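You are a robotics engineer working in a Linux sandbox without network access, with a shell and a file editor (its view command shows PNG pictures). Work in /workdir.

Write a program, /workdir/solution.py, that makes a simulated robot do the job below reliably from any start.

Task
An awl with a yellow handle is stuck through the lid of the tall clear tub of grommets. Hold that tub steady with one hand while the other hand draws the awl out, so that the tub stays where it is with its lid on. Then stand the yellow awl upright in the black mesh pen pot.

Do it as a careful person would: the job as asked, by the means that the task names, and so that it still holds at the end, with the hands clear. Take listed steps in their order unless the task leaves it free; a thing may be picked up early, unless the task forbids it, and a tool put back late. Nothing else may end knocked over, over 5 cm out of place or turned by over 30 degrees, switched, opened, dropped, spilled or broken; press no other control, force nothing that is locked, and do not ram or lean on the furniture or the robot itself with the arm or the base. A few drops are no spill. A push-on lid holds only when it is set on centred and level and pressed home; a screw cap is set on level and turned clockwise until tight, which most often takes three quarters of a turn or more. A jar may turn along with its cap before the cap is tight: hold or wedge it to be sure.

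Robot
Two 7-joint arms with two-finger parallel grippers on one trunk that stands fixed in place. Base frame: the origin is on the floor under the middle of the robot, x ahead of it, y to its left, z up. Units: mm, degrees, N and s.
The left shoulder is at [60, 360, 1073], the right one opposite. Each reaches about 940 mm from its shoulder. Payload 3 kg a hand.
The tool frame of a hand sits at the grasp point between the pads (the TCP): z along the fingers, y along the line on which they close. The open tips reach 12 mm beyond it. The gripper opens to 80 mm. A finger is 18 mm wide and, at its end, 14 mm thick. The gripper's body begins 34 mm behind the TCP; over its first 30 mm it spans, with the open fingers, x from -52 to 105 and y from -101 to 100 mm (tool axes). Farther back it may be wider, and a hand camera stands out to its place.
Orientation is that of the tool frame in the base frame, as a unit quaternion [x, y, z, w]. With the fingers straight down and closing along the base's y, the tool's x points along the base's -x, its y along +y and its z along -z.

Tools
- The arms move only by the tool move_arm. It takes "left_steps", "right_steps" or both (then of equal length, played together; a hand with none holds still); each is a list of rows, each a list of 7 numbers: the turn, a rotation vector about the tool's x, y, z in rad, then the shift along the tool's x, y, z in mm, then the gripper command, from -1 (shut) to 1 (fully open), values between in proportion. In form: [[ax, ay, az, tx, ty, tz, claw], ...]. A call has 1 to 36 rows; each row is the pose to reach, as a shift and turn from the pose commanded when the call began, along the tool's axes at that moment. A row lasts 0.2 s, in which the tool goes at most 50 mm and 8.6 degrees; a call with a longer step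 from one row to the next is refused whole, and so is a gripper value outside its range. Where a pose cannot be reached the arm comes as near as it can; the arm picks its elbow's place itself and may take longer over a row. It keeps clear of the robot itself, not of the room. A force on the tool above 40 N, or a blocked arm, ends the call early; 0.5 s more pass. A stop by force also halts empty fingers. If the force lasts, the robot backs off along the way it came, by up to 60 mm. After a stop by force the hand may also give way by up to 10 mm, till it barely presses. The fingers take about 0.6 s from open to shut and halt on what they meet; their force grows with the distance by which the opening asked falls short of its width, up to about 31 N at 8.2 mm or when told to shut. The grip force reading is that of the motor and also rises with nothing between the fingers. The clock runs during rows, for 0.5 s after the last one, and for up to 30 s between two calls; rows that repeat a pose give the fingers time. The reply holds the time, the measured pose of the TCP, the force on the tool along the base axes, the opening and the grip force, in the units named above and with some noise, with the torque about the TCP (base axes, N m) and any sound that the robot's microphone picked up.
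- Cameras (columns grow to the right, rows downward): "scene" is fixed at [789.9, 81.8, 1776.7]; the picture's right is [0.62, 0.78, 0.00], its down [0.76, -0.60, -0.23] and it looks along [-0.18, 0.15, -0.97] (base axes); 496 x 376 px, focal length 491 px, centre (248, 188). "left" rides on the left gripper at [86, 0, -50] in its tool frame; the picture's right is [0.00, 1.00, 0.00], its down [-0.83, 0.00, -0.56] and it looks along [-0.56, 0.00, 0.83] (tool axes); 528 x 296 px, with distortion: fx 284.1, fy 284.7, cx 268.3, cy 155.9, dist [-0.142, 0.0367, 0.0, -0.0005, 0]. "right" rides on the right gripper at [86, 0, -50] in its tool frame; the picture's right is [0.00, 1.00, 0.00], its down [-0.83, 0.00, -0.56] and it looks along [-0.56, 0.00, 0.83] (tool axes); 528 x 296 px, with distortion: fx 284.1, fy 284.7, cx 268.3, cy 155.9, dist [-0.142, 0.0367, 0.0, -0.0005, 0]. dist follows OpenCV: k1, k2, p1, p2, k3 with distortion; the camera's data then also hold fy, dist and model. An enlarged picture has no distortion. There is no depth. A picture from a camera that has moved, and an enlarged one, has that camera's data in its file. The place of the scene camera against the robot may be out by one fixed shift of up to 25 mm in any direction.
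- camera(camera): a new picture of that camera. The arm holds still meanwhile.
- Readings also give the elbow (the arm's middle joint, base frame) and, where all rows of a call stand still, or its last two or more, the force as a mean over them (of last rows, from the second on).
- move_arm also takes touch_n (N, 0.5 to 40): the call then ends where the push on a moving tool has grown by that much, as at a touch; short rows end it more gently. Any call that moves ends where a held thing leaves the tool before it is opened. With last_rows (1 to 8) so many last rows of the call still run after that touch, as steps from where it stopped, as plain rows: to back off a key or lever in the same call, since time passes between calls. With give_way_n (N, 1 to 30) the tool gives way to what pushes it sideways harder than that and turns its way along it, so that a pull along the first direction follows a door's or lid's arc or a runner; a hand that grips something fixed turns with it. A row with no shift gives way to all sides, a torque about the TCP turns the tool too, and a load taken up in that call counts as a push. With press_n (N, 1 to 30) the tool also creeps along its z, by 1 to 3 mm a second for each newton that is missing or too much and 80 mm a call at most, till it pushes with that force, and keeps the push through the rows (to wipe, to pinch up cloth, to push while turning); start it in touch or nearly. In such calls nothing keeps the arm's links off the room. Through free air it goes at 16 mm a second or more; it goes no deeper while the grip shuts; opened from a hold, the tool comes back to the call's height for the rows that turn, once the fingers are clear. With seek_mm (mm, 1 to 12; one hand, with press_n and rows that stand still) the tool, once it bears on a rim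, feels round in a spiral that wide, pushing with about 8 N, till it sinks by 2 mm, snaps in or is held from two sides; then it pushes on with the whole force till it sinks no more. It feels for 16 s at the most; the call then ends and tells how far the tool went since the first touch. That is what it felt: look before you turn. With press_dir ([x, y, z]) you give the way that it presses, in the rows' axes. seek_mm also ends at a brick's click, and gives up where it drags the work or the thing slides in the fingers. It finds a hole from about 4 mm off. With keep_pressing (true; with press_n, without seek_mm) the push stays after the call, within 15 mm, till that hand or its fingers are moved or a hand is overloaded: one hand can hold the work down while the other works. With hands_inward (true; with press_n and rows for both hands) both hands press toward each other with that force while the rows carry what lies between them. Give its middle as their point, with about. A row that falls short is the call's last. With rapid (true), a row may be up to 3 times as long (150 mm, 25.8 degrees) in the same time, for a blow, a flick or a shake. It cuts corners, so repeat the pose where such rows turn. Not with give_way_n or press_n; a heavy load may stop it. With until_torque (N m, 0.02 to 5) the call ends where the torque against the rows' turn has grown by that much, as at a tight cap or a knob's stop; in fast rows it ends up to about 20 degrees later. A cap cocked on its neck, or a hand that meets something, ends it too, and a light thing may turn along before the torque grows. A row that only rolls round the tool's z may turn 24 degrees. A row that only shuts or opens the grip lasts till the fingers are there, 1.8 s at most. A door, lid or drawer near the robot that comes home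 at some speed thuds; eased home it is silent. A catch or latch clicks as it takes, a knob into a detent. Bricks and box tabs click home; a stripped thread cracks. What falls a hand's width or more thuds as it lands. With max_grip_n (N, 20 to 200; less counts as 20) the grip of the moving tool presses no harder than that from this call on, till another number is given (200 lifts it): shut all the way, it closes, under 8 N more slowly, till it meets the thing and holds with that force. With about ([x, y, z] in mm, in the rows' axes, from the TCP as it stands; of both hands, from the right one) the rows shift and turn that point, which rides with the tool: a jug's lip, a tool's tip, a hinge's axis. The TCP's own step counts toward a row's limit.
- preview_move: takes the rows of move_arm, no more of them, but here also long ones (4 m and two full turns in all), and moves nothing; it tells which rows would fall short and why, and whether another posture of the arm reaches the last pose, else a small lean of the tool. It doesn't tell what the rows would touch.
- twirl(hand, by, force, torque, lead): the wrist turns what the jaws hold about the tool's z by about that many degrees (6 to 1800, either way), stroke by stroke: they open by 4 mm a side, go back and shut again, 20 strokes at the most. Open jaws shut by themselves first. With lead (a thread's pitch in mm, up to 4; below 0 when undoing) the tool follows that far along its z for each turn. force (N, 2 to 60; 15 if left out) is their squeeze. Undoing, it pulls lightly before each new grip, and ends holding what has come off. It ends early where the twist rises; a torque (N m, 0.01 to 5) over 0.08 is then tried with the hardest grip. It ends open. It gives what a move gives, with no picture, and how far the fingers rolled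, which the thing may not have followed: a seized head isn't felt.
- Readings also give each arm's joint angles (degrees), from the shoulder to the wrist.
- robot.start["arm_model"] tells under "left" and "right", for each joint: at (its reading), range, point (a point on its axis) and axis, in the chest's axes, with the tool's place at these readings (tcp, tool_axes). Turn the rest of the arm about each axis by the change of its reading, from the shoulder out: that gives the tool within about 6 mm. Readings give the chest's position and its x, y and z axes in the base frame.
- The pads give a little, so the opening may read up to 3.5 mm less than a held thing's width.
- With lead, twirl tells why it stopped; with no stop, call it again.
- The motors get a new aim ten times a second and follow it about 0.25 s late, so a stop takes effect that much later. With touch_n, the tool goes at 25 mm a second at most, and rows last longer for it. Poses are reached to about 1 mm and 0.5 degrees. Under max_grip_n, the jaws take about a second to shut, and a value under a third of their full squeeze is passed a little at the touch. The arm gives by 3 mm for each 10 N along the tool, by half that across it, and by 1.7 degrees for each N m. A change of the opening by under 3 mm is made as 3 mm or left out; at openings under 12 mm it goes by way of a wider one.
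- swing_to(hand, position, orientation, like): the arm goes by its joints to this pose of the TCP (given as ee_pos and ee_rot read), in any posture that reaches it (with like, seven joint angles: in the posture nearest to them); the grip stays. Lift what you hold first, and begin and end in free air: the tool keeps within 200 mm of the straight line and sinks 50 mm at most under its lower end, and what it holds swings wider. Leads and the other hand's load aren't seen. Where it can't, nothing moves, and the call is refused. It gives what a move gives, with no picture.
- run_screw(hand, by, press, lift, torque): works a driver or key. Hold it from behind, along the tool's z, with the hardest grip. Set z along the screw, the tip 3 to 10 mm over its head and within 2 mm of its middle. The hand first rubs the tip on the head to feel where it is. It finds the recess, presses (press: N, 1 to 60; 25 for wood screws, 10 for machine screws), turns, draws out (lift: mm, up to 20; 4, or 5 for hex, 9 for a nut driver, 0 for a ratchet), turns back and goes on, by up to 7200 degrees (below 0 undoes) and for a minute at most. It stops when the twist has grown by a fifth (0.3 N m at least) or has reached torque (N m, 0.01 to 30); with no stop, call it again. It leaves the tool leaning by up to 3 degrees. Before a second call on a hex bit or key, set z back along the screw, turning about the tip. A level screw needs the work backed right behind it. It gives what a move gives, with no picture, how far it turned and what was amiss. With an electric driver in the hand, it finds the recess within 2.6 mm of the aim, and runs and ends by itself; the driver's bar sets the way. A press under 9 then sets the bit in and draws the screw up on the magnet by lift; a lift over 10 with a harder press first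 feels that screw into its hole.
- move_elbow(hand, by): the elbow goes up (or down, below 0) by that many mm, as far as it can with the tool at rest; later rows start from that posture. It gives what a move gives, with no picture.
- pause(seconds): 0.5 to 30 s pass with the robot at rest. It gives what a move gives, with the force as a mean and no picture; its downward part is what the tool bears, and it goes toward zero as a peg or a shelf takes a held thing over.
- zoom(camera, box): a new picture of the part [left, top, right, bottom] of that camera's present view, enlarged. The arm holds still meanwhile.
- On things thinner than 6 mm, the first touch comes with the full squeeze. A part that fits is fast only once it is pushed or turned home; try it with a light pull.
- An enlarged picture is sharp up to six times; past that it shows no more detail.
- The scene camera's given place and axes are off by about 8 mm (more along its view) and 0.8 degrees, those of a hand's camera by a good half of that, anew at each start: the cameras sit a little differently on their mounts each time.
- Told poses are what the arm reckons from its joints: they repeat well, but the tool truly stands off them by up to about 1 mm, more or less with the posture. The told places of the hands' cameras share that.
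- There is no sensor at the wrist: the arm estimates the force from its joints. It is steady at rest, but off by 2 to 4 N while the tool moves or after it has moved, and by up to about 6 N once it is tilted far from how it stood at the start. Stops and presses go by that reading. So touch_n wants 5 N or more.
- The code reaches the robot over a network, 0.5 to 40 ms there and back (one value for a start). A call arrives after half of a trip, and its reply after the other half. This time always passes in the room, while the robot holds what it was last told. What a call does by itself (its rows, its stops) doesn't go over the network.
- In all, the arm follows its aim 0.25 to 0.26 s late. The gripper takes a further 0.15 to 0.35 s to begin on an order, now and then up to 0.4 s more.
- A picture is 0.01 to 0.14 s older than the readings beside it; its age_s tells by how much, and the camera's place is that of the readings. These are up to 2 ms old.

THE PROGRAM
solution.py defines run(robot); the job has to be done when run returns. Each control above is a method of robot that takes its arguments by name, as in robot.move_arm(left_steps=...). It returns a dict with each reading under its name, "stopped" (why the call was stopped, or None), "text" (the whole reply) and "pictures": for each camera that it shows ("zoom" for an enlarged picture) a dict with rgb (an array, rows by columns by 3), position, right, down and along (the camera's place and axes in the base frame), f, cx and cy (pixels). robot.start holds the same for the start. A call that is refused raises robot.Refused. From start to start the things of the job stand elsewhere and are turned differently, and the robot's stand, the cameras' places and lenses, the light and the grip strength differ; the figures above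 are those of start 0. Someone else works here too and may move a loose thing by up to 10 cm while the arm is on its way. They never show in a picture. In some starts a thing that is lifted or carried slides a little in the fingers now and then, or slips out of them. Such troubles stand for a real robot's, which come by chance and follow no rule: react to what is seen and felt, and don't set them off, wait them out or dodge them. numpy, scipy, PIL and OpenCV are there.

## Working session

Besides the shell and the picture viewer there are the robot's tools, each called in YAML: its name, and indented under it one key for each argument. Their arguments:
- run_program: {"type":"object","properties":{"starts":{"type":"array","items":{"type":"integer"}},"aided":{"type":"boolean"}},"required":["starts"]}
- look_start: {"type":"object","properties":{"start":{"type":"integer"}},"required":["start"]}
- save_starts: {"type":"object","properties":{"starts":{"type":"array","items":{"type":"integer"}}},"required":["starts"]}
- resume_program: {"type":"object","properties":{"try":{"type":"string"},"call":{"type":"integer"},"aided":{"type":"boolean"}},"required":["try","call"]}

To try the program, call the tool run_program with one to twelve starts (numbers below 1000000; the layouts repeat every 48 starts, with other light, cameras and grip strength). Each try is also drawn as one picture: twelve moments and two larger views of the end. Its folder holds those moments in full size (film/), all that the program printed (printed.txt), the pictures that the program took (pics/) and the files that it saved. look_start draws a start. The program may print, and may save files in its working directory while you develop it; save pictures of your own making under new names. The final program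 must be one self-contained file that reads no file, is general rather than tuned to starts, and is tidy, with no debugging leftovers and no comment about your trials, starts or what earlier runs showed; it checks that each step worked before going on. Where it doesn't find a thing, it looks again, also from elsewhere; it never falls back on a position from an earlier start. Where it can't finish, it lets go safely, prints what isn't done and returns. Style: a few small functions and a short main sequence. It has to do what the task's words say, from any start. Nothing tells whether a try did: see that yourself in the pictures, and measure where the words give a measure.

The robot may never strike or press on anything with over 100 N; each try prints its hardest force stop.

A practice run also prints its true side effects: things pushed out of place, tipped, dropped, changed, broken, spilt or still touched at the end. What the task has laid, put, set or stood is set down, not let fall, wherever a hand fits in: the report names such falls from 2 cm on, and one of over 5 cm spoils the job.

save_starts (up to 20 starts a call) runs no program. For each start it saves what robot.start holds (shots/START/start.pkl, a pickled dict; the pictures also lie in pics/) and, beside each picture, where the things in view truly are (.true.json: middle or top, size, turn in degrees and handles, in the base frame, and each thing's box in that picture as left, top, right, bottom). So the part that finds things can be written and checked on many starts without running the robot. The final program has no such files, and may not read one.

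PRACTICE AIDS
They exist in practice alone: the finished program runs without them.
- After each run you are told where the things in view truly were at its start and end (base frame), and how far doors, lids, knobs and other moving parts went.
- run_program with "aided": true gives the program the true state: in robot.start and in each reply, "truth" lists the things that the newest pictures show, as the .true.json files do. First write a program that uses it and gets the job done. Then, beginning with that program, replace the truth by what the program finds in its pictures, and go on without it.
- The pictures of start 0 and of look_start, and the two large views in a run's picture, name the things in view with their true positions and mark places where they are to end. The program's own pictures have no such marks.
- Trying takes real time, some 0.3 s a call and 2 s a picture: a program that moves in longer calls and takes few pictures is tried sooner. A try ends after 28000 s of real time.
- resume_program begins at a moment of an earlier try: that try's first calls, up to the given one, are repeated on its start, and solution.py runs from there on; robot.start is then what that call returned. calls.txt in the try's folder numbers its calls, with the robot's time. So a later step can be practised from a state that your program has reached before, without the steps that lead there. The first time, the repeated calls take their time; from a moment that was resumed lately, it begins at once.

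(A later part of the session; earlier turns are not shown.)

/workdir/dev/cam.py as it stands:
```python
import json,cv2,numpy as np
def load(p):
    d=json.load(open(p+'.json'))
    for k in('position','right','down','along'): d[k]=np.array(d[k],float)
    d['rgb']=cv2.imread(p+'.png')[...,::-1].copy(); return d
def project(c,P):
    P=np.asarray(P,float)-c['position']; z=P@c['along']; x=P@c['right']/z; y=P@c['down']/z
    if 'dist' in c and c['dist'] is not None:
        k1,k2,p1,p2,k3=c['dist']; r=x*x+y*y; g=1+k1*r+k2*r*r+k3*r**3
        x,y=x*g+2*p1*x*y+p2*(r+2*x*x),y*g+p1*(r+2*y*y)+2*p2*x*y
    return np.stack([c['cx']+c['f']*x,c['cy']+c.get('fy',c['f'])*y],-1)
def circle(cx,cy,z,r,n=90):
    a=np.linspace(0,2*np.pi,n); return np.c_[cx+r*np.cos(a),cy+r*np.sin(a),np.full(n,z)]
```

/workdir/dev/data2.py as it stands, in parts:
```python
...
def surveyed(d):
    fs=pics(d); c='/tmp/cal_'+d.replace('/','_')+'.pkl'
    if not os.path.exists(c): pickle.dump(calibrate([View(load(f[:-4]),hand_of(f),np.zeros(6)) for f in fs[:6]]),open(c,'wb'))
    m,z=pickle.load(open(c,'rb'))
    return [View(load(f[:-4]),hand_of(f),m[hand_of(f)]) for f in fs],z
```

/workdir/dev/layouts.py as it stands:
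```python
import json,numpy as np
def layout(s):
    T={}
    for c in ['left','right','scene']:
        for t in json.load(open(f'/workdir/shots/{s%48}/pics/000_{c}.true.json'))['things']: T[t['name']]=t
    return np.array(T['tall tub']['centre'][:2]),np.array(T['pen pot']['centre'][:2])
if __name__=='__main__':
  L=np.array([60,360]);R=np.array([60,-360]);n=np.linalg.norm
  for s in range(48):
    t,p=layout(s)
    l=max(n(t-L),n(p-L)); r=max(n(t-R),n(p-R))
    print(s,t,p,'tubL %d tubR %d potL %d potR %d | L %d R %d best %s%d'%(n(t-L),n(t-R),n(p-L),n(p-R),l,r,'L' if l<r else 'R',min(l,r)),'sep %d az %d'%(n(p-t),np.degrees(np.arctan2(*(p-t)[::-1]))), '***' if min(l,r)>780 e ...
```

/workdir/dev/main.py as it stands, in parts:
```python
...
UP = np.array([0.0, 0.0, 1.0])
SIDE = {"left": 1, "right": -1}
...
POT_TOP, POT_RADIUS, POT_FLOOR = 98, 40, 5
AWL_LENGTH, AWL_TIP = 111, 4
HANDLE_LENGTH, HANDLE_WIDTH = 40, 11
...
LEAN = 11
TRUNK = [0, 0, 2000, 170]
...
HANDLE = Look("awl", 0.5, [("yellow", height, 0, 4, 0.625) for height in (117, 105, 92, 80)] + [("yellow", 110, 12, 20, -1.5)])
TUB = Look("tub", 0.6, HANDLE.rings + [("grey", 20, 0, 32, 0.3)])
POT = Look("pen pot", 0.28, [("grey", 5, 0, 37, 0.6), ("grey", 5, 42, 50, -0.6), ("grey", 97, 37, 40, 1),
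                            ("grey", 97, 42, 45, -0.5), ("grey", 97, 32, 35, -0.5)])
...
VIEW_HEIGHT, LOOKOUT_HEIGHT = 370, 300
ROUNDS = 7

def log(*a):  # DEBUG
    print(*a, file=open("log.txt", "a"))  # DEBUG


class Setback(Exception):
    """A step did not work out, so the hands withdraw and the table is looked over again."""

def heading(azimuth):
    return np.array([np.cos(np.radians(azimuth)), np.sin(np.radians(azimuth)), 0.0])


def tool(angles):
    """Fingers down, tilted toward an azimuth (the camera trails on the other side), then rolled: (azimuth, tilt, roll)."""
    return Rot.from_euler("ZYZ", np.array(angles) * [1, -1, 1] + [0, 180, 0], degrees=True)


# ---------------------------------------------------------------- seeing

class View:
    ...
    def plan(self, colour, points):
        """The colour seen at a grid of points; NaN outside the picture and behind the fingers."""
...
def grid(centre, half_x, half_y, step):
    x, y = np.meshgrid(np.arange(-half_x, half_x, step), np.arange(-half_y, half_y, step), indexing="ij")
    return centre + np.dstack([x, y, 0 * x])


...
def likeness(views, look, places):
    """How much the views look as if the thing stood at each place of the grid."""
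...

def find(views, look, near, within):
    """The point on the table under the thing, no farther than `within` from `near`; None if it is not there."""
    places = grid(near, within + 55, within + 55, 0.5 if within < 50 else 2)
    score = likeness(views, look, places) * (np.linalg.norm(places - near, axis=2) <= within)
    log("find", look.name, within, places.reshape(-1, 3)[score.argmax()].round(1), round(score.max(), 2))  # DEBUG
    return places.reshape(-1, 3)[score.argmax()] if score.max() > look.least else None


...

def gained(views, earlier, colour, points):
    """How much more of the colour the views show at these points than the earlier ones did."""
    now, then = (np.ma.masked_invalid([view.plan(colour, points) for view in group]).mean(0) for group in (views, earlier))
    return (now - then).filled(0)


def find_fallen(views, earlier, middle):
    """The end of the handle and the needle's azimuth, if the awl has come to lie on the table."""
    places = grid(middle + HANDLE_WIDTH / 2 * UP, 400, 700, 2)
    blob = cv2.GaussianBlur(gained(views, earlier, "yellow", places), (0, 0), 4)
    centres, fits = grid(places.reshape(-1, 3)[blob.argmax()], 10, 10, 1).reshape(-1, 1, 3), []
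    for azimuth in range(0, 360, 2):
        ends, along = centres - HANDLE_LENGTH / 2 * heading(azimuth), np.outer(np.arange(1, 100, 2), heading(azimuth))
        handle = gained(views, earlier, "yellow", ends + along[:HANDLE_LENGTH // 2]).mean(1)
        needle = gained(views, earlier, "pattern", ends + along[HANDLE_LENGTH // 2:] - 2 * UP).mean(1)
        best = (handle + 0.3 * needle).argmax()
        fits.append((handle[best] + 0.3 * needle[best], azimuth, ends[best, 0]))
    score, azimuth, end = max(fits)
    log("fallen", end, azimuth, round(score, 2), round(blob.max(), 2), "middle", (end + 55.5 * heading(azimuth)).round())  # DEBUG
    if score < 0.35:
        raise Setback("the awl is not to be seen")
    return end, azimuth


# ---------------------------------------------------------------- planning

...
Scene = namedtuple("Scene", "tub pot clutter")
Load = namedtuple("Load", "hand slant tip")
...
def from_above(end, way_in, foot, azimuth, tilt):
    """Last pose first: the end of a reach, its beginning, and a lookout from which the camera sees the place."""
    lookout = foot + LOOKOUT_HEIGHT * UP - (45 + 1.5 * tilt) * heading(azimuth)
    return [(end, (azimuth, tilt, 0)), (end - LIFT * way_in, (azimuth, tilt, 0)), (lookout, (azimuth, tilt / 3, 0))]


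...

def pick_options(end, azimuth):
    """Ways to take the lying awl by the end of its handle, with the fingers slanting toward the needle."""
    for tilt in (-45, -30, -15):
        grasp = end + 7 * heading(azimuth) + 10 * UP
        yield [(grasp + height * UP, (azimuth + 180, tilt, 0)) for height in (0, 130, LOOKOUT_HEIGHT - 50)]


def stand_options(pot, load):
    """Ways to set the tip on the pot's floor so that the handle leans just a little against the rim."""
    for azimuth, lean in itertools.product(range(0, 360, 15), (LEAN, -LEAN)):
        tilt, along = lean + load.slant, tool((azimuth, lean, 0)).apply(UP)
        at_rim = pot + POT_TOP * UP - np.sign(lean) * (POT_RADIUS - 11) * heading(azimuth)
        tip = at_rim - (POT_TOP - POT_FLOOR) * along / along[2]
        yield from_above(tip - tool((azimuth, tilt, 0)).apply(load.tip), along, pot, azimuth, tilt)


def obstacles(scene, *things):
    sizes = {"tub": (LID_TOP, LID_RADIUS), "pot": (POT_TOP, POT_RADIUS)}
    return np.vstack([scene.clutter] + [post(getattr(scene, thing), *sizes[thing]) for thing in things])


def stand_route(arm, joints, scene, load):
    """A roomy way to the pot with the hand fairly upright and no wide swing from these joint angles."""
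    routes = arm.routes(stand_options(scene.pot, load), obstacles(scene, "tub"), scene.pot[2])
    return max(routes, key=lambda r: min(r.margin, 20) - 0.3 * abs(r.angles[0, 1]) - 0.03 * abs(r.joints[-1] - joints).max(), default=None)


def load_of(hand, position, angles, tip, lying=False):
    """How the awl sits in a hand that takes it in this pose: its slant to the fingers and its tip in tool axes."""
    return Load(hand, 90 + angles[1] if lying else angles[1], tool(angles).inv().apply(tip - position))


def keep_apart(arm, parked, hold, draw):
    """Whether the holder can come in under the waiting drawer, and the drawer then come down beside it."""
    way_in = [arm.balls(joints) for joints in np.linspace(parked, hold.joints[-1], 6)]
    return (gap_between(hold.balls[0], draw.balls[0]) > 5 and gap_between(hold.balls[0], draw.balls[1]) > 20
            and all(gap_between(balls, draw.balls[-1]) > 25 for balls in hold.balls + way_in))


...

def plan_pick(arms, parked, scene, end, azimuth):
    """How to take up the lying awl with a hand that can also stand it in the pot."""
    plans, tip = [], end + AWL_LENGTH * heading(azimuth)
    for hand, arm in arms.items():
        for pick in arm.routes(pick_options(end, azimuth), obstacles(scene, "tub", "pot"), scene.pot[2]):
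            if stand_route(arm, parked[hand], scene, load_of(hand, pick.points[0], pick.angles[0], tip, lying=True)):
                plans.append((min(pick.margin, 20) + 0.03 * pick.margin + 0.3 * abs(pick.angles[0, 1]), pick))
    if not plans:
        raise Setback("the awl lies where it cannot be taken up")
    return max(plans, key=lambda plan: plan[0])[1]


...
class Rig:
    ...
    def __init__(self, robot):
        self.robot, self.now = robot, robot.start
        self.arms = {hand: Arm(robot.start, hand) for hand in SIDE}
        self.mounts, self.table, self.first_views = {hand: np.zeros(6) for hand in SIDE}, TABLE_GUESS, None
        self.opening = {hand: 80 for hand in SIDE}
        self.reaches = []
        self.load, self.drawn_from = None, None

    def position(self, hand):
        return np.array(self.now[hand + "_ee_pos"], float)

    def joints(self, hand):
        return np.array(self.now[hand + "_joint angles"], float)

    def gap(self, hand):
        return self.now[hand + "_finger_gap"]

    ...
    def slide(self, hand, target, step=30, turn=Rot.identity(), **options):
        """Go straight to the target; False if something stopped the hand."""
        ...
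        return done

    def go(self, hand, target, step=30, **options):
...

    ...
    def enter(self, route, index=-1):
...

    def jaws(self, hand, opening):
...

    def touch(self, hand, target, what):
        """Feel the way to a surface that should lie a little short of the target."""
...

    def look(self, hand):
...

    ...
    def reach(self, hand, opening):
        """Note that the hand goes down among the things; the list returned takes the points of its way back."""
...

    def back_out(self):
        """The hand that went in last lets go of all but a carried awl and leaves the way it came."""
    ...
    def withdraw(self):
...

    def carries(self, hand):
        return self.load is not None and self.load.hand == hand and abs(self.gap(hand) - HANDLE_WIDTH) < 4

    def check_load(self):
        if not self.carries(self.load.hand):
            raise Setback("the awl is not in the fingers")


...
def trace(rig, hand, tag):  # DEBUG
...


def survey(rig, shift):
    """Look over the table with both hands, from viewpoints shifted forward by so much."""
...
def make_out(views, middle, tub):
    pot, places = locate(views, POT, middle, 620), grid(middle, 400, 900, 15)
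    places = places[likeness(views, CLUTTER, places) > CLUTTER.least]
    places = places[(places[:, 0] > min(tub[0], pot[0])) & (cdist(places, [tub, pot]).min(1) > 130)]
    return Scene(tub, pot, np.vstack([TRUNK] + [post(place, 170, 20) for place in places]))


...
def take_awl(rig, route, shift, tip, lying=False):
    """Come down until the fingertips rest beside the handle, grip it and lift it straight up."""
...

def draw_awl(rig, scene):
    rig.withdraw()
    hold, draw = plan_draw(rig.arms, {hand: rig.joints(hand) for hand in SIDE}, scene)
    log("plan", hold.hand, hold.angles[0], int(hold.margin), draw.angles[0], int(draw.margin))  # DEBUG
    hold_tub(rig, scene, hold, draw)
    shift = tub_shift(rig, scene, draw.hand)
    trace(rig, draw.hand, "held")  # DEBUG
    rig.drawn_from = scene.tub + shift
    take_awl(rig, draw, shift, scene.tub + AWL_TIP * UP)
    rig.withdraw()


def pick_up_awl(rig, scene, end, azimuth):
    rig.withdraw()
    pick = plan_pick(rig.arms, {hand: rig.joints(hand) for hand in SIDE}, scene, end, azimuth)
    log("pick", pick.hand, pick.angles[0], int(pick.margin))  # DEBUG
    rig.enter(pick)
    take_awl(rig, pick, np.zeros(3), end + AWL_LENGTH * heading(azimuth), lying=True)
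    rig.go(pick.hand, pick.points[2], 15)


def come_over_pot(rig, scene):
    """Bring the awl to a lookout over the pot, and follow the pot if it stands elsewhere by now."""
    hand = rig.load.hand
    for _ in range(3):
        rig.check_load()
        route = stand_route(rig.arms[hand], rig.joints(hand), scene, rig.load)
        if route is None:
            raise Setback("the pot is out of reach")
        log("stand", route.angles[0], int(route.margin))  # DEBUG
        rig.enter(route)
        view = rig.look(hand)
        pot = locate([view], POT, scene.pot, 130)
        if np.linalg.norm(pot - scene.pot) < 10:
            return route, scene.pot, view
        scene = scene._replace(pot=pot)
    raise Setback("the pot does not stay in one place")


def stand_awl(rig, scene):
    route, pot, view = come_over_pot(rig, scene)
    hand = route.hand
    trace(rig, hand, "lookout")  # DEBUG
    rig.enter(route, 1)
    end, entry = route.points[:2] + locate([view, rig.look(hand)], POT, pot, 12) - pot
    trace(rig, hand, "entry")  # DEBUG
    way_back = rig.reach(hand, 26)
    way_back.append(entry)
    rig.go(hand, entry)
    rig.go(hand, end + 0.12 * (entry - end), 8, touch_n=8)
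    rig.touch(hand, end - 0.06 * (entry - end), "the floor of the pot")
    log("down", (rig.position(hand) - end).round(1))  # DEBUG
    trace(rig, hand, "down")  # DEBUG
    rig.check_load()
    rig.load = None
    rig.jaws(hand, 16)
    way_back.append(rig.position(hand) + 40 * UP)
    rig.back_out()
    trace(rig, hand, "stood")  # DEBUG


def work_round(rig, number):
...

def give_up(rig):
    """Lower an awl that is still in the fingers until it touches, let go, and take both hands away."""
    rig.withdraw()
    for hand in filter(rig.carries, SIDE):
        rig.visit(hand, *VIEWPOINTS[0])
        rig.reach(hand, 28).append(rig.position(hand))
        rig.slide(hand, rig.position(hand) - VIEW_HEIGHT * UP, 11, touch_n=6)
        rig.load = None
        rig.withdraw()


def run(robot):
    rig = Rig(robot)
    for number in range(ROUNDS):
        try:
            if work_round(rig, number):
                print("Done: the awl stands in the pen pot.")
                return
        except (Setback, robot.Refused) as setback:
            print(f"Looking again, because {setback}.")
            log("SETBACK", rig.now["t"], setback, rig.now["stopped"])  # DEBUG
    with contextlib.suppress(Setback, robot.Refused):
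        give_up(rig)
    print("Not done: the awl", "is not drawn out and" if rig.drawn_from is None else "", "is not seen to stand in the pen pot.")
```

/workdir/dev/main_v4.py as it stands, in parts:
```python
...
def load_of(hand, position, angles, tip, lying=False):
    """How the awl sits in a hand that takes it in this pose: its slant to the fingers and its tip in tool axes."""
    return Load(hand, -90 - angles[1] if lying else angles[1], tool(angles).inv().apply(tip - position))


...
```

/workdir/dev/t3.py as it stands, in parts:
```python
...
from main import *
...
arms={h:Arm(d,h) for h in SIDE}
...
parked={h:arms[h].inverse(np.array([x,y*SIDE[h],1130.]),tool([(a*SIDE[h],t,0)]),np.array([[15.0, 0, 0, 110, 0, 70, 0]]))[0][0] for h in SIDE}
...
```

View /workdir/runs/031_start21/film.png

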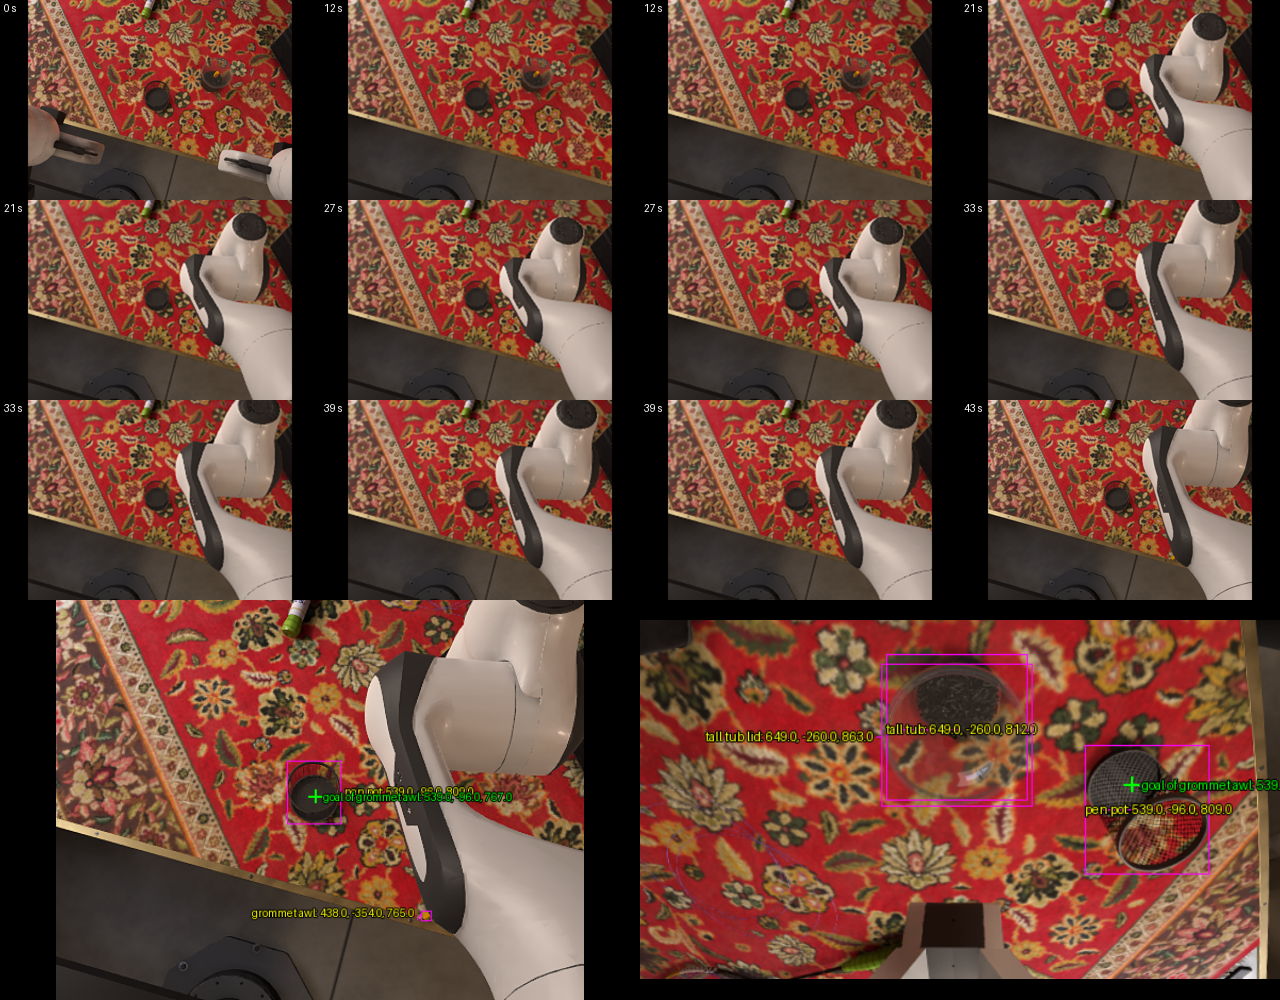

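```bash
cd /workdir; cp dev/main_v4.py dev/main.py; sed -i 's/return Load(hand, -90 - angles\[1\] if lying/return Load(hand, 90 + angles[1] if lying/' dev/main.py; cat dev/data2.py; cat > dev/ortho.py <<'E'
import sys; sys.path.insert(0,'/workdir/dev')
from main import *
from data2 import surveyed
import main; main.log=lambda *a:None
def ortho(views,table,step=3):
    P=grid(np.array([700.,0,table]),500,900,step); out=[]
    for v in views:
        for i,c in enumerate('rgb'): v.colours[c]=v.picture['rgb'][...,i]
    for c in 'rgb': out.append(np.ma.median(np.ma.masked_invalid([v.plan(c,P) for v in views]),0).filled(0))
    return np.uint8(np.dstack(out))[::-1,::-1].copy()
E
```

```text
import sys,glob,pickle,os; sys.path.insert(0,'/workdir/dev')
from cam import load
import main; from main import *
from layouts import layout
def pics(d): return sorted(glob.glob(d+'/pics/*.png'))[3:]
def hand_of(f): return f.split('_')[-1][:-4]
def surveyed(d):
    fs=pics(d); c='/tmp/cal_'+d.replace('/','_')+'.pkl'
    if not os.path.exists(c): pickle.dump(calibrate([View(load(f[:-4]),hand_of(f),np.zeros(6)) for f in fs[:6]]),open(c,'wb'))
    m,z=pickle.load(open(c,'rb'))
    return [View(load(f[:-4]),hand_of(f),m[hand_of(f)]) for f in fs],z
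```

```bash
cd /workdir; cat >> dev/ortho.py <<'E'
if __name__=='__main__':
    ims=[]
    for d in sys.argv[1:]:
        v,z=surveyed(d); im=ortho(v[:6],z)
        for x in range(200,1200,200): cv2.line(im,(0,int((1200-x)/3)),(12,int((1200-x)/3)),(255,255,255)); cv2.putText(im,str(x),(12,int((1200-x)/3)),0,.35,(255,255,255))
        cv2.putText(im,d[5:],(250,12),0,.45,(0,255,0)); ims.append(im)
    cv2.imwrite('/tmp/m.png',np.vstack([np.hstack(ims[i:i+3]) for i in range(0,len(ims),3)])[...,::-1])
E
python3 dev/ortho.py runs/026_start{3,8,14,21,24,25,26,29,31}
```

```text
(no output)
```

View /tmp/m.png

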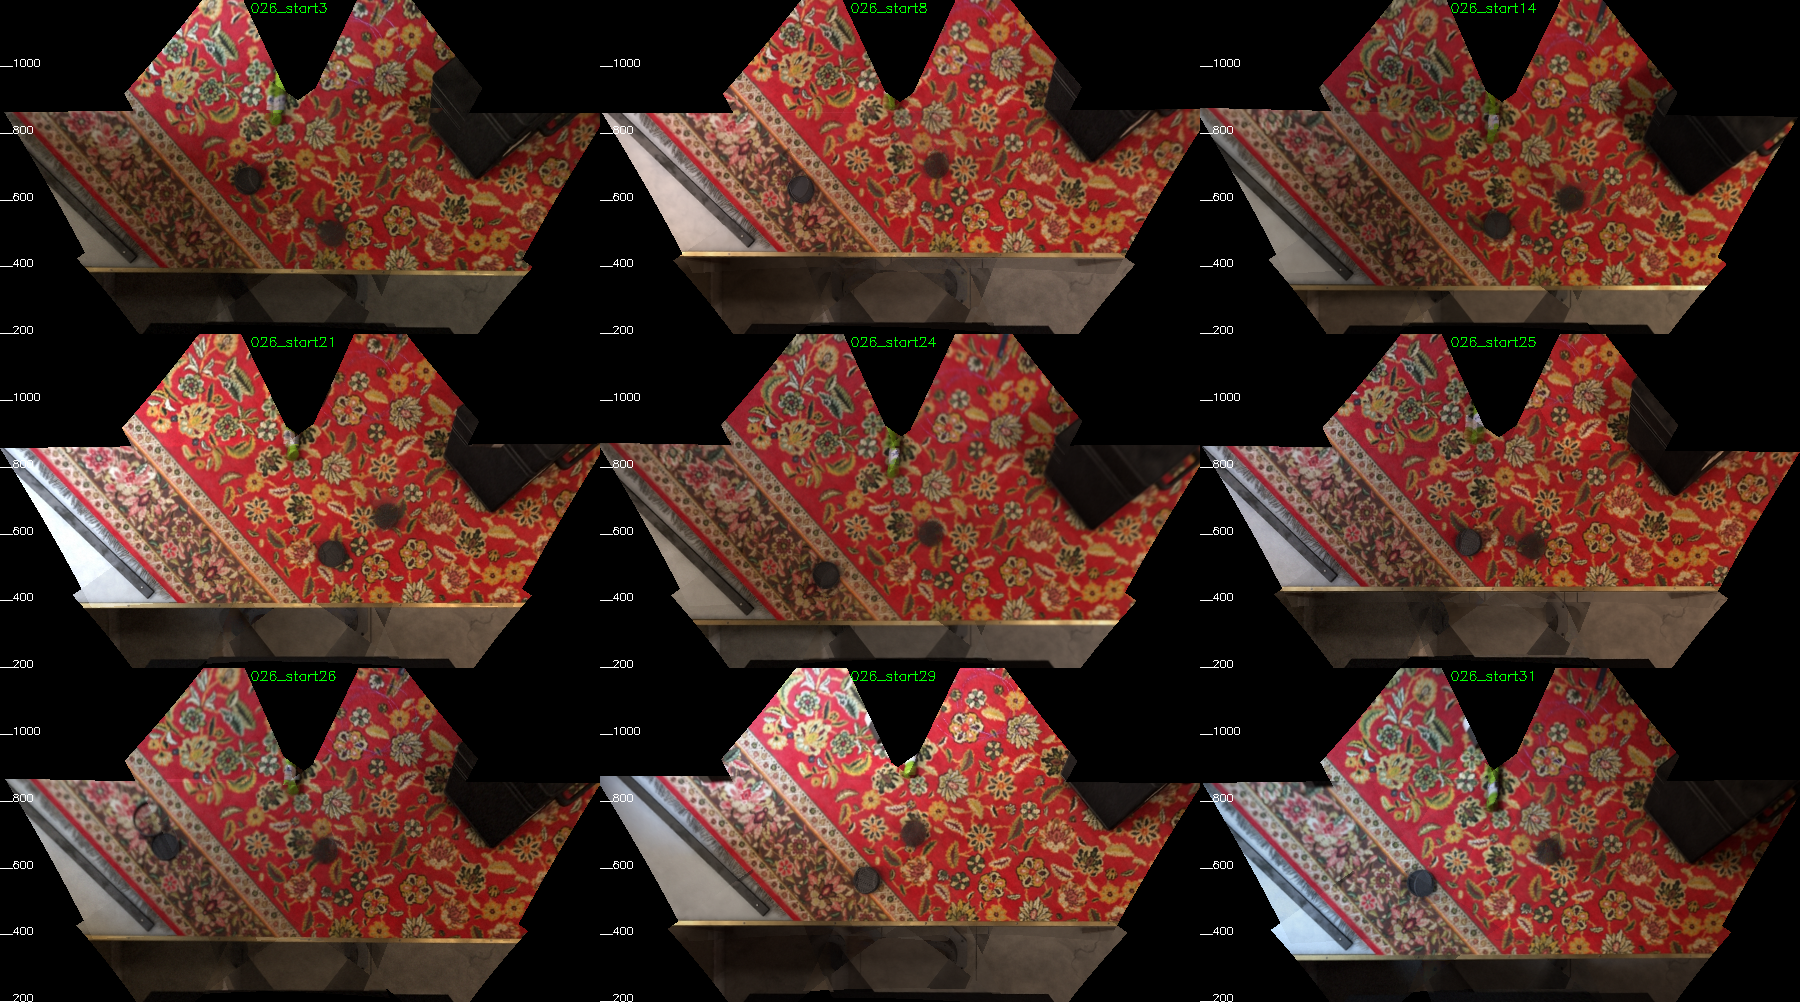

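```bash
cd /workdir; python3 - <<'E'
s=open('dev/main.py').read()
def rep(a,b,cnt=1):
    global s
    assert s.count(a)>=1,a
    s=s.replace(a,b)
def between(a,b,new):
    global s
    i=s.index(a); j=s.index(b,i); s=s[:i]+new+s[j:]
between('def pick_options','def obstacles','''def pick_options(end, azimuth):
    """Ways to take the lying awl, anywhere from the end of its handle to near its tip."""
    for distance, facing, tilt in itertools.product((6, 20, 33, 60, 90), (0, 180), (0, -15, -30, -45)):
        grasp = end + distance * heading(azimuth) + 10 * UP
        yield [(grasp + height * UP, (azimuth + facing, tilt, 0)) for height in (0, 130, 250)]


def lay_options(scene, load):
    """Ways to lay the awl down beside the foremost thing, its needle pointing away from the robot."""
    tilt = max((load.slant + 45) % 180 - 135, -55)
    for y, azimuth in itertools.product(range(-400, 401, 50), (-40, 0, 40)):
        tip = np.array([min(scene.tub[0], scene.pot[0]) + 60, y, scene.pot[2] + HANDLE_WIDTH / 2])
        angles = (azimuth + 180 * (load.slant >= -45), tilt, 0)
        if np.linalg.norm([scene.tub - tip, scene.pot - tip], axis=1).min() > 170:
            yield [(tip - tool(angles).apply(load.tip) + height * UP, angles) for height in (0, 250)]


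def stand_options(pot, load):
    """Ways to set the tip on the pot's floor so that the handle leans just a little against the rim."""
    for azimuth, lean in itertools.product(range(0, 360, 15), (LEAN, -LEAN)):
        tilt, along = lean + load.slant, tool((azimuth, lean, 0)).apply(UP)
        at_rim = pot + POT_TOP * UP - np.sign(lean) * (POT_RADIUS - 11) * heading(azimuth)
        tip = at_rim - (POT_TOP - POT_FLOOR) * along / along[2]
        if abs(tilt) < max(45, abs(load.slant)):
            yield from_above(tip - tool((azimuth, tilt, 0)).apply(load.tip), along, pot, azimuth, tilt)


''')
between('def stand_route','def keep_apart','''def stand_route(arm, joints, scene, load):
    """A roomy way to the pot with the hand fairly upright and no wide swing; None if this grip allows none."""
    if abs(load.slant) > 80 or np.linalg.norm(load.tip) < AWL_LENGTH - 12:
        return None
    routes = arm.routes(stand_options(scene.pot, load), obstacles(scene, "tub"), scene.pot[2])
    return max(routes, key=lambda r: min(r.margin, 20) - 0.3 * abs(r.angles[0, 1]) - 0.03 * abs(r.joints[-1] - joints).max(), default=None)


def load_of(route, position, awl):
    """How the awl, given by its two ends, sits in the hand: its slant to the fingers and its tip in tool axes."""
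    end, tip = tool(route.angles[0]).inv().apply(awl - position)
    return Load(route.hand, round(np.degrees(np.arctan2(tip[0] - end[0], tip[2] - end[2]))), tip)


''')
open('dev/main.py','w').write(s)
E
grep -n "load_of\|AWL_TIP\|lying" dev/main.py
```

```text
20:AWL_LENGTH, AWL_TIP = 111, 4
287:    """Ways to take the lying awl, anywhere from the end of its handle to near its tip."""
326:def load_of(route, position, awl):
344:        loads = {d.angles[0, 1]: load_of(drawer, d.points[0], d.angles[0], scene.tub + AWL_TIP * UP) for d in draws}
358:    """How to take up the lying awl with a hand that can also stand it in the pot."""
362:            if stand_route(arm, parked[hand], scene, load_of(hand, pick.points[0], pick.angles[0], tip, lying=True)):
519:def take_awl(rig, route, shift, tip, lying=False):
527:    rig.touch(hand, end - 8 * UP, "the table" if lying else "the lid")
529:    rig.load = load_of(hand, rig.position(hand), route.angles[0], tip + shift, lying)
546:    take_awl(rig, draw, shift, scene.tub + AWL_TIP * UP)
555:    take_awl(rig, pick, np.zeros(3), end + AWL_LENGTH * heading(azimuth), lying=True)
```

```bash
cd /workdir; python3 - <<'E'
s=open('dev/main.py').read()
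def rep(a,b,cnt=1):
    global s
    assert s.count(a)>=1,a
    s=s.replace(a,b)
def between(a,b,new):
    global s
    i=s.index(a); j=s.index(b,i); s=s[:i]+new+s[j:]
between('def lay_options','def stand_options','''def lay_options(scene, load):
    """Ways to lay the awl down in line with the foremost thing, its needle pointing away from the robot."""
    for y, azimuth in itertools.product(range(-400, 401, 50), (-30, 0, 30)):
        tip = np.array([min(scene.tub[0], scene.pot[0]) + 60, y, scene.pot[2] + HANDLE_WIDTH / 2])
        angles = (azimuth + 180 * (load.slant >= -45), max((load.slant + 45) % 180 - 135, -55), 0)
        yield [(tip - tool(angles).apply(load.tip) + height * UP, angles) for height in (0, 100, 250)]


''')
rep('''    return end, azimuth


# ---''','''    return end + np.outer([0, AWL_LENGTH], heading(azimuth))


# ---''')
rep('"""The end of the handle and the needle\'s azimuth, if the awl has come to lie on the table."""','"""The awl\'s two ends, handle first, if it has come to lie on the table."""')
between('def pick_options','def lay_options','''def pick_options(awl):
    """Ways to take the lying awl, anywhere from the end of its handle to near its tip."""
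    azimuth = np.degrees(np.arctan2(*(awl[1] - awl[0])[1::-1]))
    for distance, facing, tilt in itertools.product((6, 20, 33, 60, 90), (0, 180), (0, -15, -30, -45)):
        grasp = awl[0] + distance * heading(azimuth) + 10 * UP
        yield [(grasp + height * UP, (azimuth + facing, tilt, 0)) for height in (0, 130, 250)]


''')
rep('load_of(drawer, d.points[0], d.angles[0], scene.tub + AWL_TIP * UP)','load_of(d, d.points[0], scene.tub + AWL_IN_TUB)')
rep('''AWL_LENGTH, AWL_TIP = 111, 4
HANDLE_LENGTH, HANDLE_WIDTH = 40, 11
''','''AWL_LENGTH, HANDLE_LENGTH, HANDLE_WIDTH = 111, 40, 11
AWL_IN_TUB = np.outer([4 + AWL_LENGTH, 4], UP)
''')
between('def plan_pick','# ------','''def plan_pick(arms, parked, scene, awl):
    """How to take up the lying awl: if at all possible, with a grip that can also stand it in the pot."""
    def merit(pick):
        load = load_of(pick, pick.points[0], awl)
        stands = stand_route(arms[pick.hand], parked[pick.hand], scene, load) is not None
        return 100 * stands + min(pick.margin, 20) + 0.03 * pick.margin + 0.1 * np.linalg.norm(load.tip) - 0.3 * abs(load.slant)

    picks = [pick for arm in arms.values() for pick in arm.routes(pick_options(awl), obstacles(scene, "tub", "pot"), scene.pot[2])]
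    if not picks:
        raise Setback("the awl lies where it cannot be taken up")
    return max(picks, key=merit)


def plan_lay(arm, scene, load):
    """How to lay the awl down well clear of the tub and the pot, yet near the pot."""
    def merit(lay):
        to_tub, to_pot = np.linalg.norm([scene.tub, scene.pot] - lay.points[0], axis=1)
        return min(to_tub, to_pot, 200) + min(lay.margin, 30) - 0.1 * to_pot

    lays = arm.routes(lay_options(scene, load), obstacles(scene, "tub", "pot"), scene.pot[2])
    if not lays:
        raise Setback("there is no room to lay the awl down")
    return max(lays, key=merit)


''')
open('dev/main.py','w').write(s)
E
cat > dev/t9.py <<'E'
import sys,time,pickle; sys.path.insert(0,'/workdir/dev')
from t3 import *
rng=np.random.default_rng(int(sys.argv[1]))
from collections import Counter
C=Counter(); T=[]
for n in range(int(sys.argv[2])):
    s=rng.integers(48); tub,pot=layout(s); sc=Scene(np.r_[tub,760],np.r_[pot,760],np.array([TRUNK],float))
    while True:
        mid=tub+rng.choice([0,0.5,1])*(pot-tub)+rng.normal(0,140,2); az=rng.uniform(0,360)
        end=np.r_[mid,765.5]-55*heading(az); pts=end[:2]+np.outer(np.arange(0,111,5),heading(az)[:2])
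        if mid[0]>min(tub[0],pot[0])-150 and cdist(pts,[tub,pot]).min()>45: break
    k=[]; awl=end+np.outer([0,111],heading(az)); t=time.time()
    try:
        for i in range(3):
            p=plan_pick(arms,parked,sc,awl); L=load_of(p,p.points[0],awl)
            if stand_route(arms[p.hand],parked[p.hand],sc,L): k.append('stand%d'%L.slant); break
            k.append('lay'); l=plan_lay(arms[p.hand],sc,L); R=tool(l.angles[0]); tip=l.points[0]+R.apply(L.tip)
            d=R.apply([np.sin(np.radians(L.slant)),0,np.cos(np.radians(L.slant))]); assert abs(d[2])<.02 and d[0]>.5,d
            awl=np.array([tip-111*d,tip])
    except Setback as e: k.append(str(e)[-20:]); print(s,tub,pot,end.round(),round(az),'gap',(cdist(pts,[tub,pot]).min(0)-[49,40]).round(),k)
    C[' '.join(k)]+=1; T.append(time.time()-t)
print(C,np.mean(T),max(T))
E
python3 dev/t9.py 1 100 & python3 dev/t9.py 2 100; wait
```

```text
15 [ 544. -200.] [575. -55.] [ 847. -229.  766.] 280 gap [255. 283.] ['t cannot be taken up']
11 [ 596. -200.] [715. -58.] [873. -92. 766.] 135 gap [223.  51.] ['t cannot be taken up']
25 [ 561. -100.] [573.  92.] [577. -54. 766.] 72 gap [-1. 16.] ['t cannot be taken up']
37 [ 601. -100.] [620. 279.] [1046.   57.  766.] 218 gap [321. 406.] ['t cannot be taken up']
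22 [650.  -8.] [741. 163.] [1138. -117.  766.] 168 gap [341. 347.] ['t cannot be taken up']
4 [600.  31.] [577. 228.] [552. 138. 766.] 241 gap [45. 53.] ['t cannot be taken up']
38 [ 700. -128.] [693. 159.] [707.  21. 766.] 24 gap [101.  92.] ['t cannot be taken up']
7 [ 667. -200.] [777.  66.] [845. 155. 766.] 178 gap [316.  51.] ['t cannot be taken up']
34 [650. -40.] [568. 152.] [612.  45. 766.] 135 gap [44.  5.] ['t cannot be taken up']
8 [ 700. -110.] [629. 297.] [ 916. -179.  766.] 61 gap [178. 469.] ['t cannot be taken up']
44 [600.  30.] [594. 484.] [561. -13. 766.] 113 gap [  3. 363.] ['t cannot be taken up']
18 [650.  10.] [673. 199.] [679. 147. 766.] 281 gap [ 9. 13.] ['t cannot be taken up']
Counter({'stand45': 30, 'lay stand45': 29, 't cannot be taken up': 12, 'stand75': 9, 'stand60': 8, 'lay stand60': 5, 'lay stand75': 4, 'lay lay stand45': 2, 'lay lay stand75': 1}) 1.4335279870033264 2.8736531734466553
21 [ 650. -261.] [539. -96.] [570. -35. 766.] 188 gap [191.  16.] ['t cannot be taken up']
27 [ 609. -150.] [796. 135.] [1174.  143.  766.] 147 gap [542. 255.] ['t cannot be taken up']
33 [ 785. -150.] [775. 359.] [921.  37. 766.] 107 gap [182. 205.] ['t cannot be taken up']
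0 [650.  28.] [829. 380.] [982.  75. 766.] 140 gap [225. 204.] ['t cannot be taken up']
13 [700.  27.] [831. 226.] [1037.  126.  766.] 277 gap [298. 189.] ['t cannot be taken up']
26 [650. -76.] [659. 405.] [895. -52. 766.] 326 gap [197. 475.] ['t cannot be taken up']
11 [ 596. -200.] [715. -58.] [ 570. -158.  766.] 226 gap [ -1. 136.] ['t cannot be taken up']
33 [ 785. -150.] [775. 359.] [957.  45. 766.] 69 gap [211. 267.] ['t cannot be taken up']
46 [ 650. -103.] [728. 411.] [914. 120. 766.] 228 gap [188. 305.] ['t cannot be taken up']
18 [650.  10.] [673. 199.] [684.  97. 766.] 289 gap [11. 62.] ['t cannot be taken up']
7 [ 667. -200.] [777.  66.] [784.  12. 766.] 164 gap [187.  10.] ['lay', ' to lay the awl down']
43 [ 498. -150.] [384. 325.] [386. 438. 766.] 223 gap [499.  41.] ['lay', ' to lay the awl down']
33 [ 785. -150.] [775. 359.] [988. -85. 766.] 119 gap [160. 343.] ['t cannot be taken up']
39 [ 681. -200.] [593. 321.] [448. 372. 766.] 298 gap [459.  65.] ['t cannot be taken up']
41 [ 691. -200.] [588. 240.] [963. 144. 766.] 17 gap [390. 347.] ['t cannot be taken up']
18 [650.  10.] [673. 199.] [1105.  119.  766.] 152 gap [343. 296.] ['t cannot be taken up']
42 [600. -53.] [584. 340.] [1059.   90.  766.] 224 gap [336. 473.] ['t cannot be taken up']
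Counter({'lay stand45': 29, 'stand45': 26, 't cannot be taken up': 15, 'stand75': 9, 'stand60': 5, 'lay stand75': 5, 'lay stand60': 4, 'lay lay stand45': 3, 'lay lay lay': 2, 'lay  to lay the awl down': 2}) 1.4950392508506776 4.181383371353149
```

```bash
cd /workdir; python3 - <<'E'
s=open('dev/main.py').read()
s=s.replace("itertools.product(range(-400, 401, 50), (-30, 0, 30))","itertools.product(range(-400, 401, 50), (0, -30, 30, -75, 75))")
open('dev/main.py','w').write(s)
s=open('dev/t9.py').read()
s=s.replace("    C[' '","    if k[:2]==['lay','lay']: print('LL',s,tub,pot,awl.round(),l.hand,l.angles[0],k)\n    C[' '").replace("if mid[0]>","if mid[0]<850 and mid[0]>").replace("print(s,tub,pot,end","0 and print(s,tub,pot,end")
open('dev/t9.py','w').write(s)
E
python3 dev/t9.py 1 100 & python3 dev/t9.py 2 100; wait
```

```text
Traceback (most recent call last):
  File "/workdir/dev/t9.py", line 18, in <module>
    d=R.apply([np.sin(np.radians(L.slant)),0,np.cos(np.radians(L.slant))]); assert abs(d[2])<.02 and d[0]>.5,d
                                                                                   ^^^^^^^^^^^^^^^^^^^^^^^^^
AssertionError: [ 2.58819045e-01 -9.65925826e-01  1.48741681e-17]
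Traceback (most recent call last):
  File "/workdir/dev/t9.py", line 18, in <module>
    d=R.apply([np.sin(np.radians(L.slant)),0,np.cos(np.radians(L.slant))]); assert abs(d[2])<.02 and d[0]>.5,d
                                                                                   ^^^^^^^^^^^^^^^^^^^^^^^^^
AssertionError: [ 2.58819045e-01 -9.65925826e-01 -1.83697020e-16]
```

```bash
cd /workdir; sed -i 's/d\[0\]>.5/d[0]>.2/' dev/t9.py; python3 dev/t9.py 1 100 & python3 dev/t9.py 2 100; wait
```

```text
LL 24 [600. -92.] [479. 222.] [[510. 457. 766.]
 [539. 350. 766.]] left [-75. -30.   0.] ['lay', 'lay', 'stand45']
LL 22 [650.  -8.] [741. 163.] [[599. 300. 766.]
 [710. 300. 766.]] right [180. -45.   0.] ['lay', 'lay', 'stand75']
Counter({'lay stand45': 27, 'stand45': 26, 'stand75': 16, 'lay stand75': 9, 't cannot be taken up': 9, 'stand60': 6, 'lay stand60': 5, 'lay lay stand45': 1, 'lay lay stand75': 1}) 1.4736074638366699 2.8348634243011475
LL 34 [650. -40.] [568. 152.] [[599. 407. 766.]
 [628. 300. 766.]] left [105.   0.   0.] ['lay', 'lay', 'stand45']
LL 34 [650. -40.] [568. 152.] [[599. 407. 766.]
 [628. 300. 766.]] left [105.   0.   0.] ['lay', 'lay', 'stand45']
LL 17 [600.   3.] [563. 335.] [[594.  93. 766.]
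 [623. 200. 766.]] left [255. -15.   0.] ['lay', 'lay', 'lay']
LL 7 [ 667. -200.] [777.  66.] [[616. 150. 766.]
 [727. 150. 766.]] right [0. 0. 0.] ['lay', 'lay', 'stand45']
LL 19 [ 549. -100.] [578. 386.] [[580. 143. 766.]
 [609. 250. 766.]] right [255. -45.   0.] ['lay', 'lay', 'stand45']
Counter({'stand45': 29, 'lay stand45': 24, 'stand75': 12, 'stand60': 9, 'lay stand75': 8, 't cannot be taken up': 7, 'lay stand60': 6, 'lay lay stand45': 4, 'lay lay lay': 1}) 1.562266354560852 3.8161656856536865
```

```bash
cd /workdir; python3 - <<'E'
s=open('dev/main.py').read()
def rep(a,b,cnt=1):
    global s
    assert s.count(a)>=1,a
    s=s.replace(a,b)
def between(a,b,new):
    global s
    i=s.index(a); j=s.index(b,i); s=s[:i]+new+s[j:]
rep("return min(to_tub, to_pot, 200) + min(lay.margin, 30) - 0.1 * to_pot","return min(to_tub, to_pot, 220) + min(lay.margin, 30) - 0.1 * to_pot - 80 * heading(lay.angles[0, 0])[1] ** 2")
between('    def carries','    def check_load','''    def carries(self, hand):
        if self.load is None or self.load.hand != hand:
            return False
        by_needle = np.linalg.norm(self.load.tip) < AWL_LENGTH - HANDLE_LENGTH
        return abs(self.gap(hand) - (NEEDLE_WIDTH if by_needle else HANDLE_WIDTH)) < 4

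''')
rep("AWL_LENGTH, HANDLE_LENGTH, HANDLE_WIDTH = 111, 40, 11","AWL_LENGTH, HANDLE_LENGTH, HANDLE_WIDTH, NEEDLE_WIDTH = 111, 40, 11, 3")
between('def take_awl','def draw_awl','''def take_awl(rig, route, awl, shift=0):
    """Come down until the fingertips rest beside the awl, grip it and lift it straight up."""
    hand, (end, above) = route.hand, route.points[:2] + shift
    rig.jaws(hand, 28)
    rig.enter(route, 1)
    rig.reach(hand, 28).append(above)
    rig.go(hand, above)
    rig.go(hand, end + 20 * UP, 8, touch_n=10)
    rig.touch(hand, end - 10 * UP, "the surface beside the awl")
    rig.jaws(hand, 0)
    rig.load = load_of(route, rig.position(hand), awl + shift)
    log("take", (rig.position(hand) - end).round(1), rig.load.slant, rig.load.tip.round(1))  # DEBUG
    trace(rig, hand, "pinched")  # DEBUG
    rig.check_load()
    rig.go(hand, above, 8)
    rig.reaches.pop()
    trace(rig, hand, "lifted")  # DEBUG


''')
rep("take_awl(rig, draw, shift, scene.tub + AWL_TIP * UP)","take_awl(rig, draw, scene.tub + AWL_IN_TUB, shift)")
between('def pick_up_awl','def come_over_pot','''def pick_up_awl(rig, scene, awl):
    rig.withdraw()
    pick = plan_pick(rig.arms, {hand: rig.joints(hand) for hand in SIDE}, scene, awl)
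    log("pick", pick.hand, pick.angles[0], int(pick.margin))  # DEBUG
    rig.enter(pick)
    take_awl(rig, pick, awl)
    rig.go(pick.hand, pick.points[2], 15)


def lay_awl(rig, scene):
    """Lay the awl down in the open, where it can be taken up with a better grip."""
    lay = plan_lay(rig.arms[rig.load.hand], scene, rig.load)
    hand, (end, near, above) = lay.hand, lay.points
    log("lay", end.round(), lay.angles[0], int(lay.margin))  # DEBUG
    rig.enter(lay)
    rig.reach(hand, 28).append(above)
    rig.go(hand, near, 15)
    rig.slide(hand, end - 10 * UP, 3.5, touch_n=7)
    trace(rig, hand, "laid")  # DEBUG
    rig.load = None
    rig.back_out()


''')
between('def come_over_pot','def give_up','''def come_over_pot(rig, scene):
    """Bring the awl over the pot, following the pot if it stands elsewhere by now; the route and its correction."""
    hand = rig.load.hand
    for _ in range(3):
        rig.check_load()
        route = stand_route(rig.arms[hand], rig.joints(hand), scene, rig.load)
        if route is None:
            raise BadGrip("this grip does not bring the awl into the pot")
        log("stand", route.angles[0], int(route.margin))  # DEBUG
        rig.enter(route)
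        view = rig.look(hand)
        pot = locate([view], POT, scene.pot, 130, scene.tub)
        if np.linalg.norm(pot - scene.pot) < 10:
            trace(rig, hand, "lookout")  # DEBUG
            rig.enter(route, 1)
            return route, locate([view, rig.look(hand)], POT, pot, 12) - scene.pot
        scene = scene._replace(pot=pot)
    raise Setback("the pot does not stay in one place")


def stand_awl(rig, scene):
    """Lower the awl until its tip bears on the pot's floor, and let it lean against the rim."""
    route, shift = come_over_pot(rig, scene)
    hand, (end, entry) = route.hand, route.points[:2] + shift
    trace(rig, hand, "entry")  # DEBUG
    way_back = rig.reach(hand, 26)
    way_back.append(entry)
    rig.go(hand, entry)
    if not rig.slide(hand, end + 0.12 * (entry - end), 8, touch_n=8) or rig.slide(hand, end - 0.06 * (entry - end), 1.5, touch_n=5):
        raise BadGrip("the awl did not come down on the floor of the pot")
    log("down", (rig.position(hand) - end).round(1))  # DEBUG
    trace(rig, hand, "down")  # DEBUG
    rig.check_load()
    rig.load = None
    rig.jaws(hand, 16)
    way_back.append(rig.position(hand) + 40 * UP)
    rig.back_out()
    trace(rig, hand, "stood")  # DEBUG


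def work_round(rig, number):
    """Look over the table and do what is still to be done; True once the awl is seen to stand in the pot."""
    if number:
        rig.withdraw()
    views, middle = survey(rig, 30 * (number % 3)), np.array([600.0, 0, rig.table])
    if not rig.drawn:
        rig.scene = make_out(views, middle, locate(views, TUB, middle, 620))
        draw_awl(rig, rig.scene)
    else:
        rig.scene = scene = make_out(views, middle, rig.scene.tub)
        if rig.carrying():
            rig.withdraw()
        elif find(views, HANDLE, scene.pot, POT_RADIUS) is not None:
            return True
        elif (tub := find(views, TUB, scene.tub, 120, scene.pot)) is not None:
            draw_awl(rig, scene._replace(tub=tub))
        else:
            pick_up_awl(rig, scene, find_fallen(views, rig.first_views, middle))
    try:
        stand_awl(rig, rig.scene)
    except BadGrip as setback:
        print(f"Changing the grip, because {setback}.")
        put_away(rig)
    return False


''')
between('def give_up','def run','''def put_away(rig):
    """Take both hands back and lay down an awl that is still in the fingers."""
    rig.withdraw()
    if rig.carrying():
        lay_awl(rig, rig.scene)
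        rig.withdraw()


''')
rep("give_up(rig)","put_away(rig)")
rep('''    print("Not done: the awl", "is not drawn out and" if rig.drawn_from is None else "", "is not seen to stand in the pen pot.")''',
'''    print("Not done: the awl is not seen to stand in the pen pot." if rig.drawn else "Not done: the awl is not drawn out.")''')
rep("self.load, self.drawn_from = None, None","self.scene, self.load, self.drawn = None, None, False")
rep("    rig.drawn_from = scene.tub + shift\n","    rig.scene, rig.drawn = scene._replace(tub=scene.tub + shift), True\n")
rep('''    def check_load(self):
        if not self.carries(self.load.hand):''','''    def carrying(self):
        return any(map(self.carries, SIDE))

    def check_load(self):
        if not self.carrying():''')
rep('''def heading(azimuth):''','''class BadGrip(Setback):
    """The awl cannot be stood in the pot as it is held now."""


def heading(azimuth):''')
between('def find(views','def gained','''def find(views, look, near, within, taken=np.inf):
    """The point on the table under the thing, within reach of `near` and off a taken place; None if it is not there."""
    places = grid(near, within + 55, within + 55, 0.5 if within < 50 else 2)
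    allowed = (np.linalg.norm(places - near, axis=2) <= within) & (np.linalg.norm(places - taken, axis=2) > 70)
    score = likeness(views, look, places) * allowed
    log("find", look.name, within, places.reshape(-1, 3)[score.argmax()].round(1), round(score.max(), 2))  # DEBUG
    return places.reshape(-1, 3)[score.argmax()] if score.max() > look.least else None


def locate(views, look, *where):
    place = find(views, look, *where)
    if place is None:
        raise Setback(f"the {look.name} is not to be seen where it was looked for")
    return place


''')
rep("locate(views, POT, middle, 620)","locate(views, POT, middle, 620, tub)")
rep("ROUNDS = 7","ROUNDS = 10")
open('dev/main.py','w').write(s)
E
cat > dev/e16.py <<'E'


_stand, _count = come_over_pot, [0]
def come_over_pot(rig, scene):
    """Practice only: let go of the awl once on the way, to get fallen awls to recover."""
    _count[0] += 1
    if _count[0] == 1:
        rng = np.random.default_rng(int(abs(scene.pot[0] * 1000)))
        hand = rig.load.hand
        rig.slide(hand, rig.position(hand) + rng.uniform(0.25, 0.75) * (scene.pot - scene.tub), 20)
        rig.jaws(hand, 28)
    return _stand(rig, scene)
E
cat dev/main.py dev/e16.py > solution.py; python3 -m pyflakes dev/main.py; python3 dev/t9.py 1 60
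```

```text
LL 38 [ 700. -128.] [693. 159.] [[642. 400. 766.]
 [753. 400. 766.]] left [0. 0. 0.] ['lay', 'lay', 'lay']
LL 38 [ 700. -128.] [693. 159.] [[642. 400. 766.]
 [753. 400. 766.]] left [0. 0. 0.] ['lay', 'lay', 'lay']
LL 24 [600. -92.] [479. 222.] [[443. 456. 766.]
 [539. 400. 766.]] left [-30. -30.   0.] ['lay', 'lay', 'lay']
LL 18 [650.  10.] [673. 199.] [[599. 400. 766.]
 [710. 400. 766.]] left [0. 0. 0.] ['lay', 'lay', 'lay']
Counter({'lay stand45': 15, 'stand75': 13, 'stand45': 13, 'stand60': 5, 't cannot be taken up': 5, 'lay lay lay': 4, 'lay stand75': 3, 'lay stand60': 2}) 1.1898301720619202 2.4153995513916016
python3.13: No module named pyflakes
```

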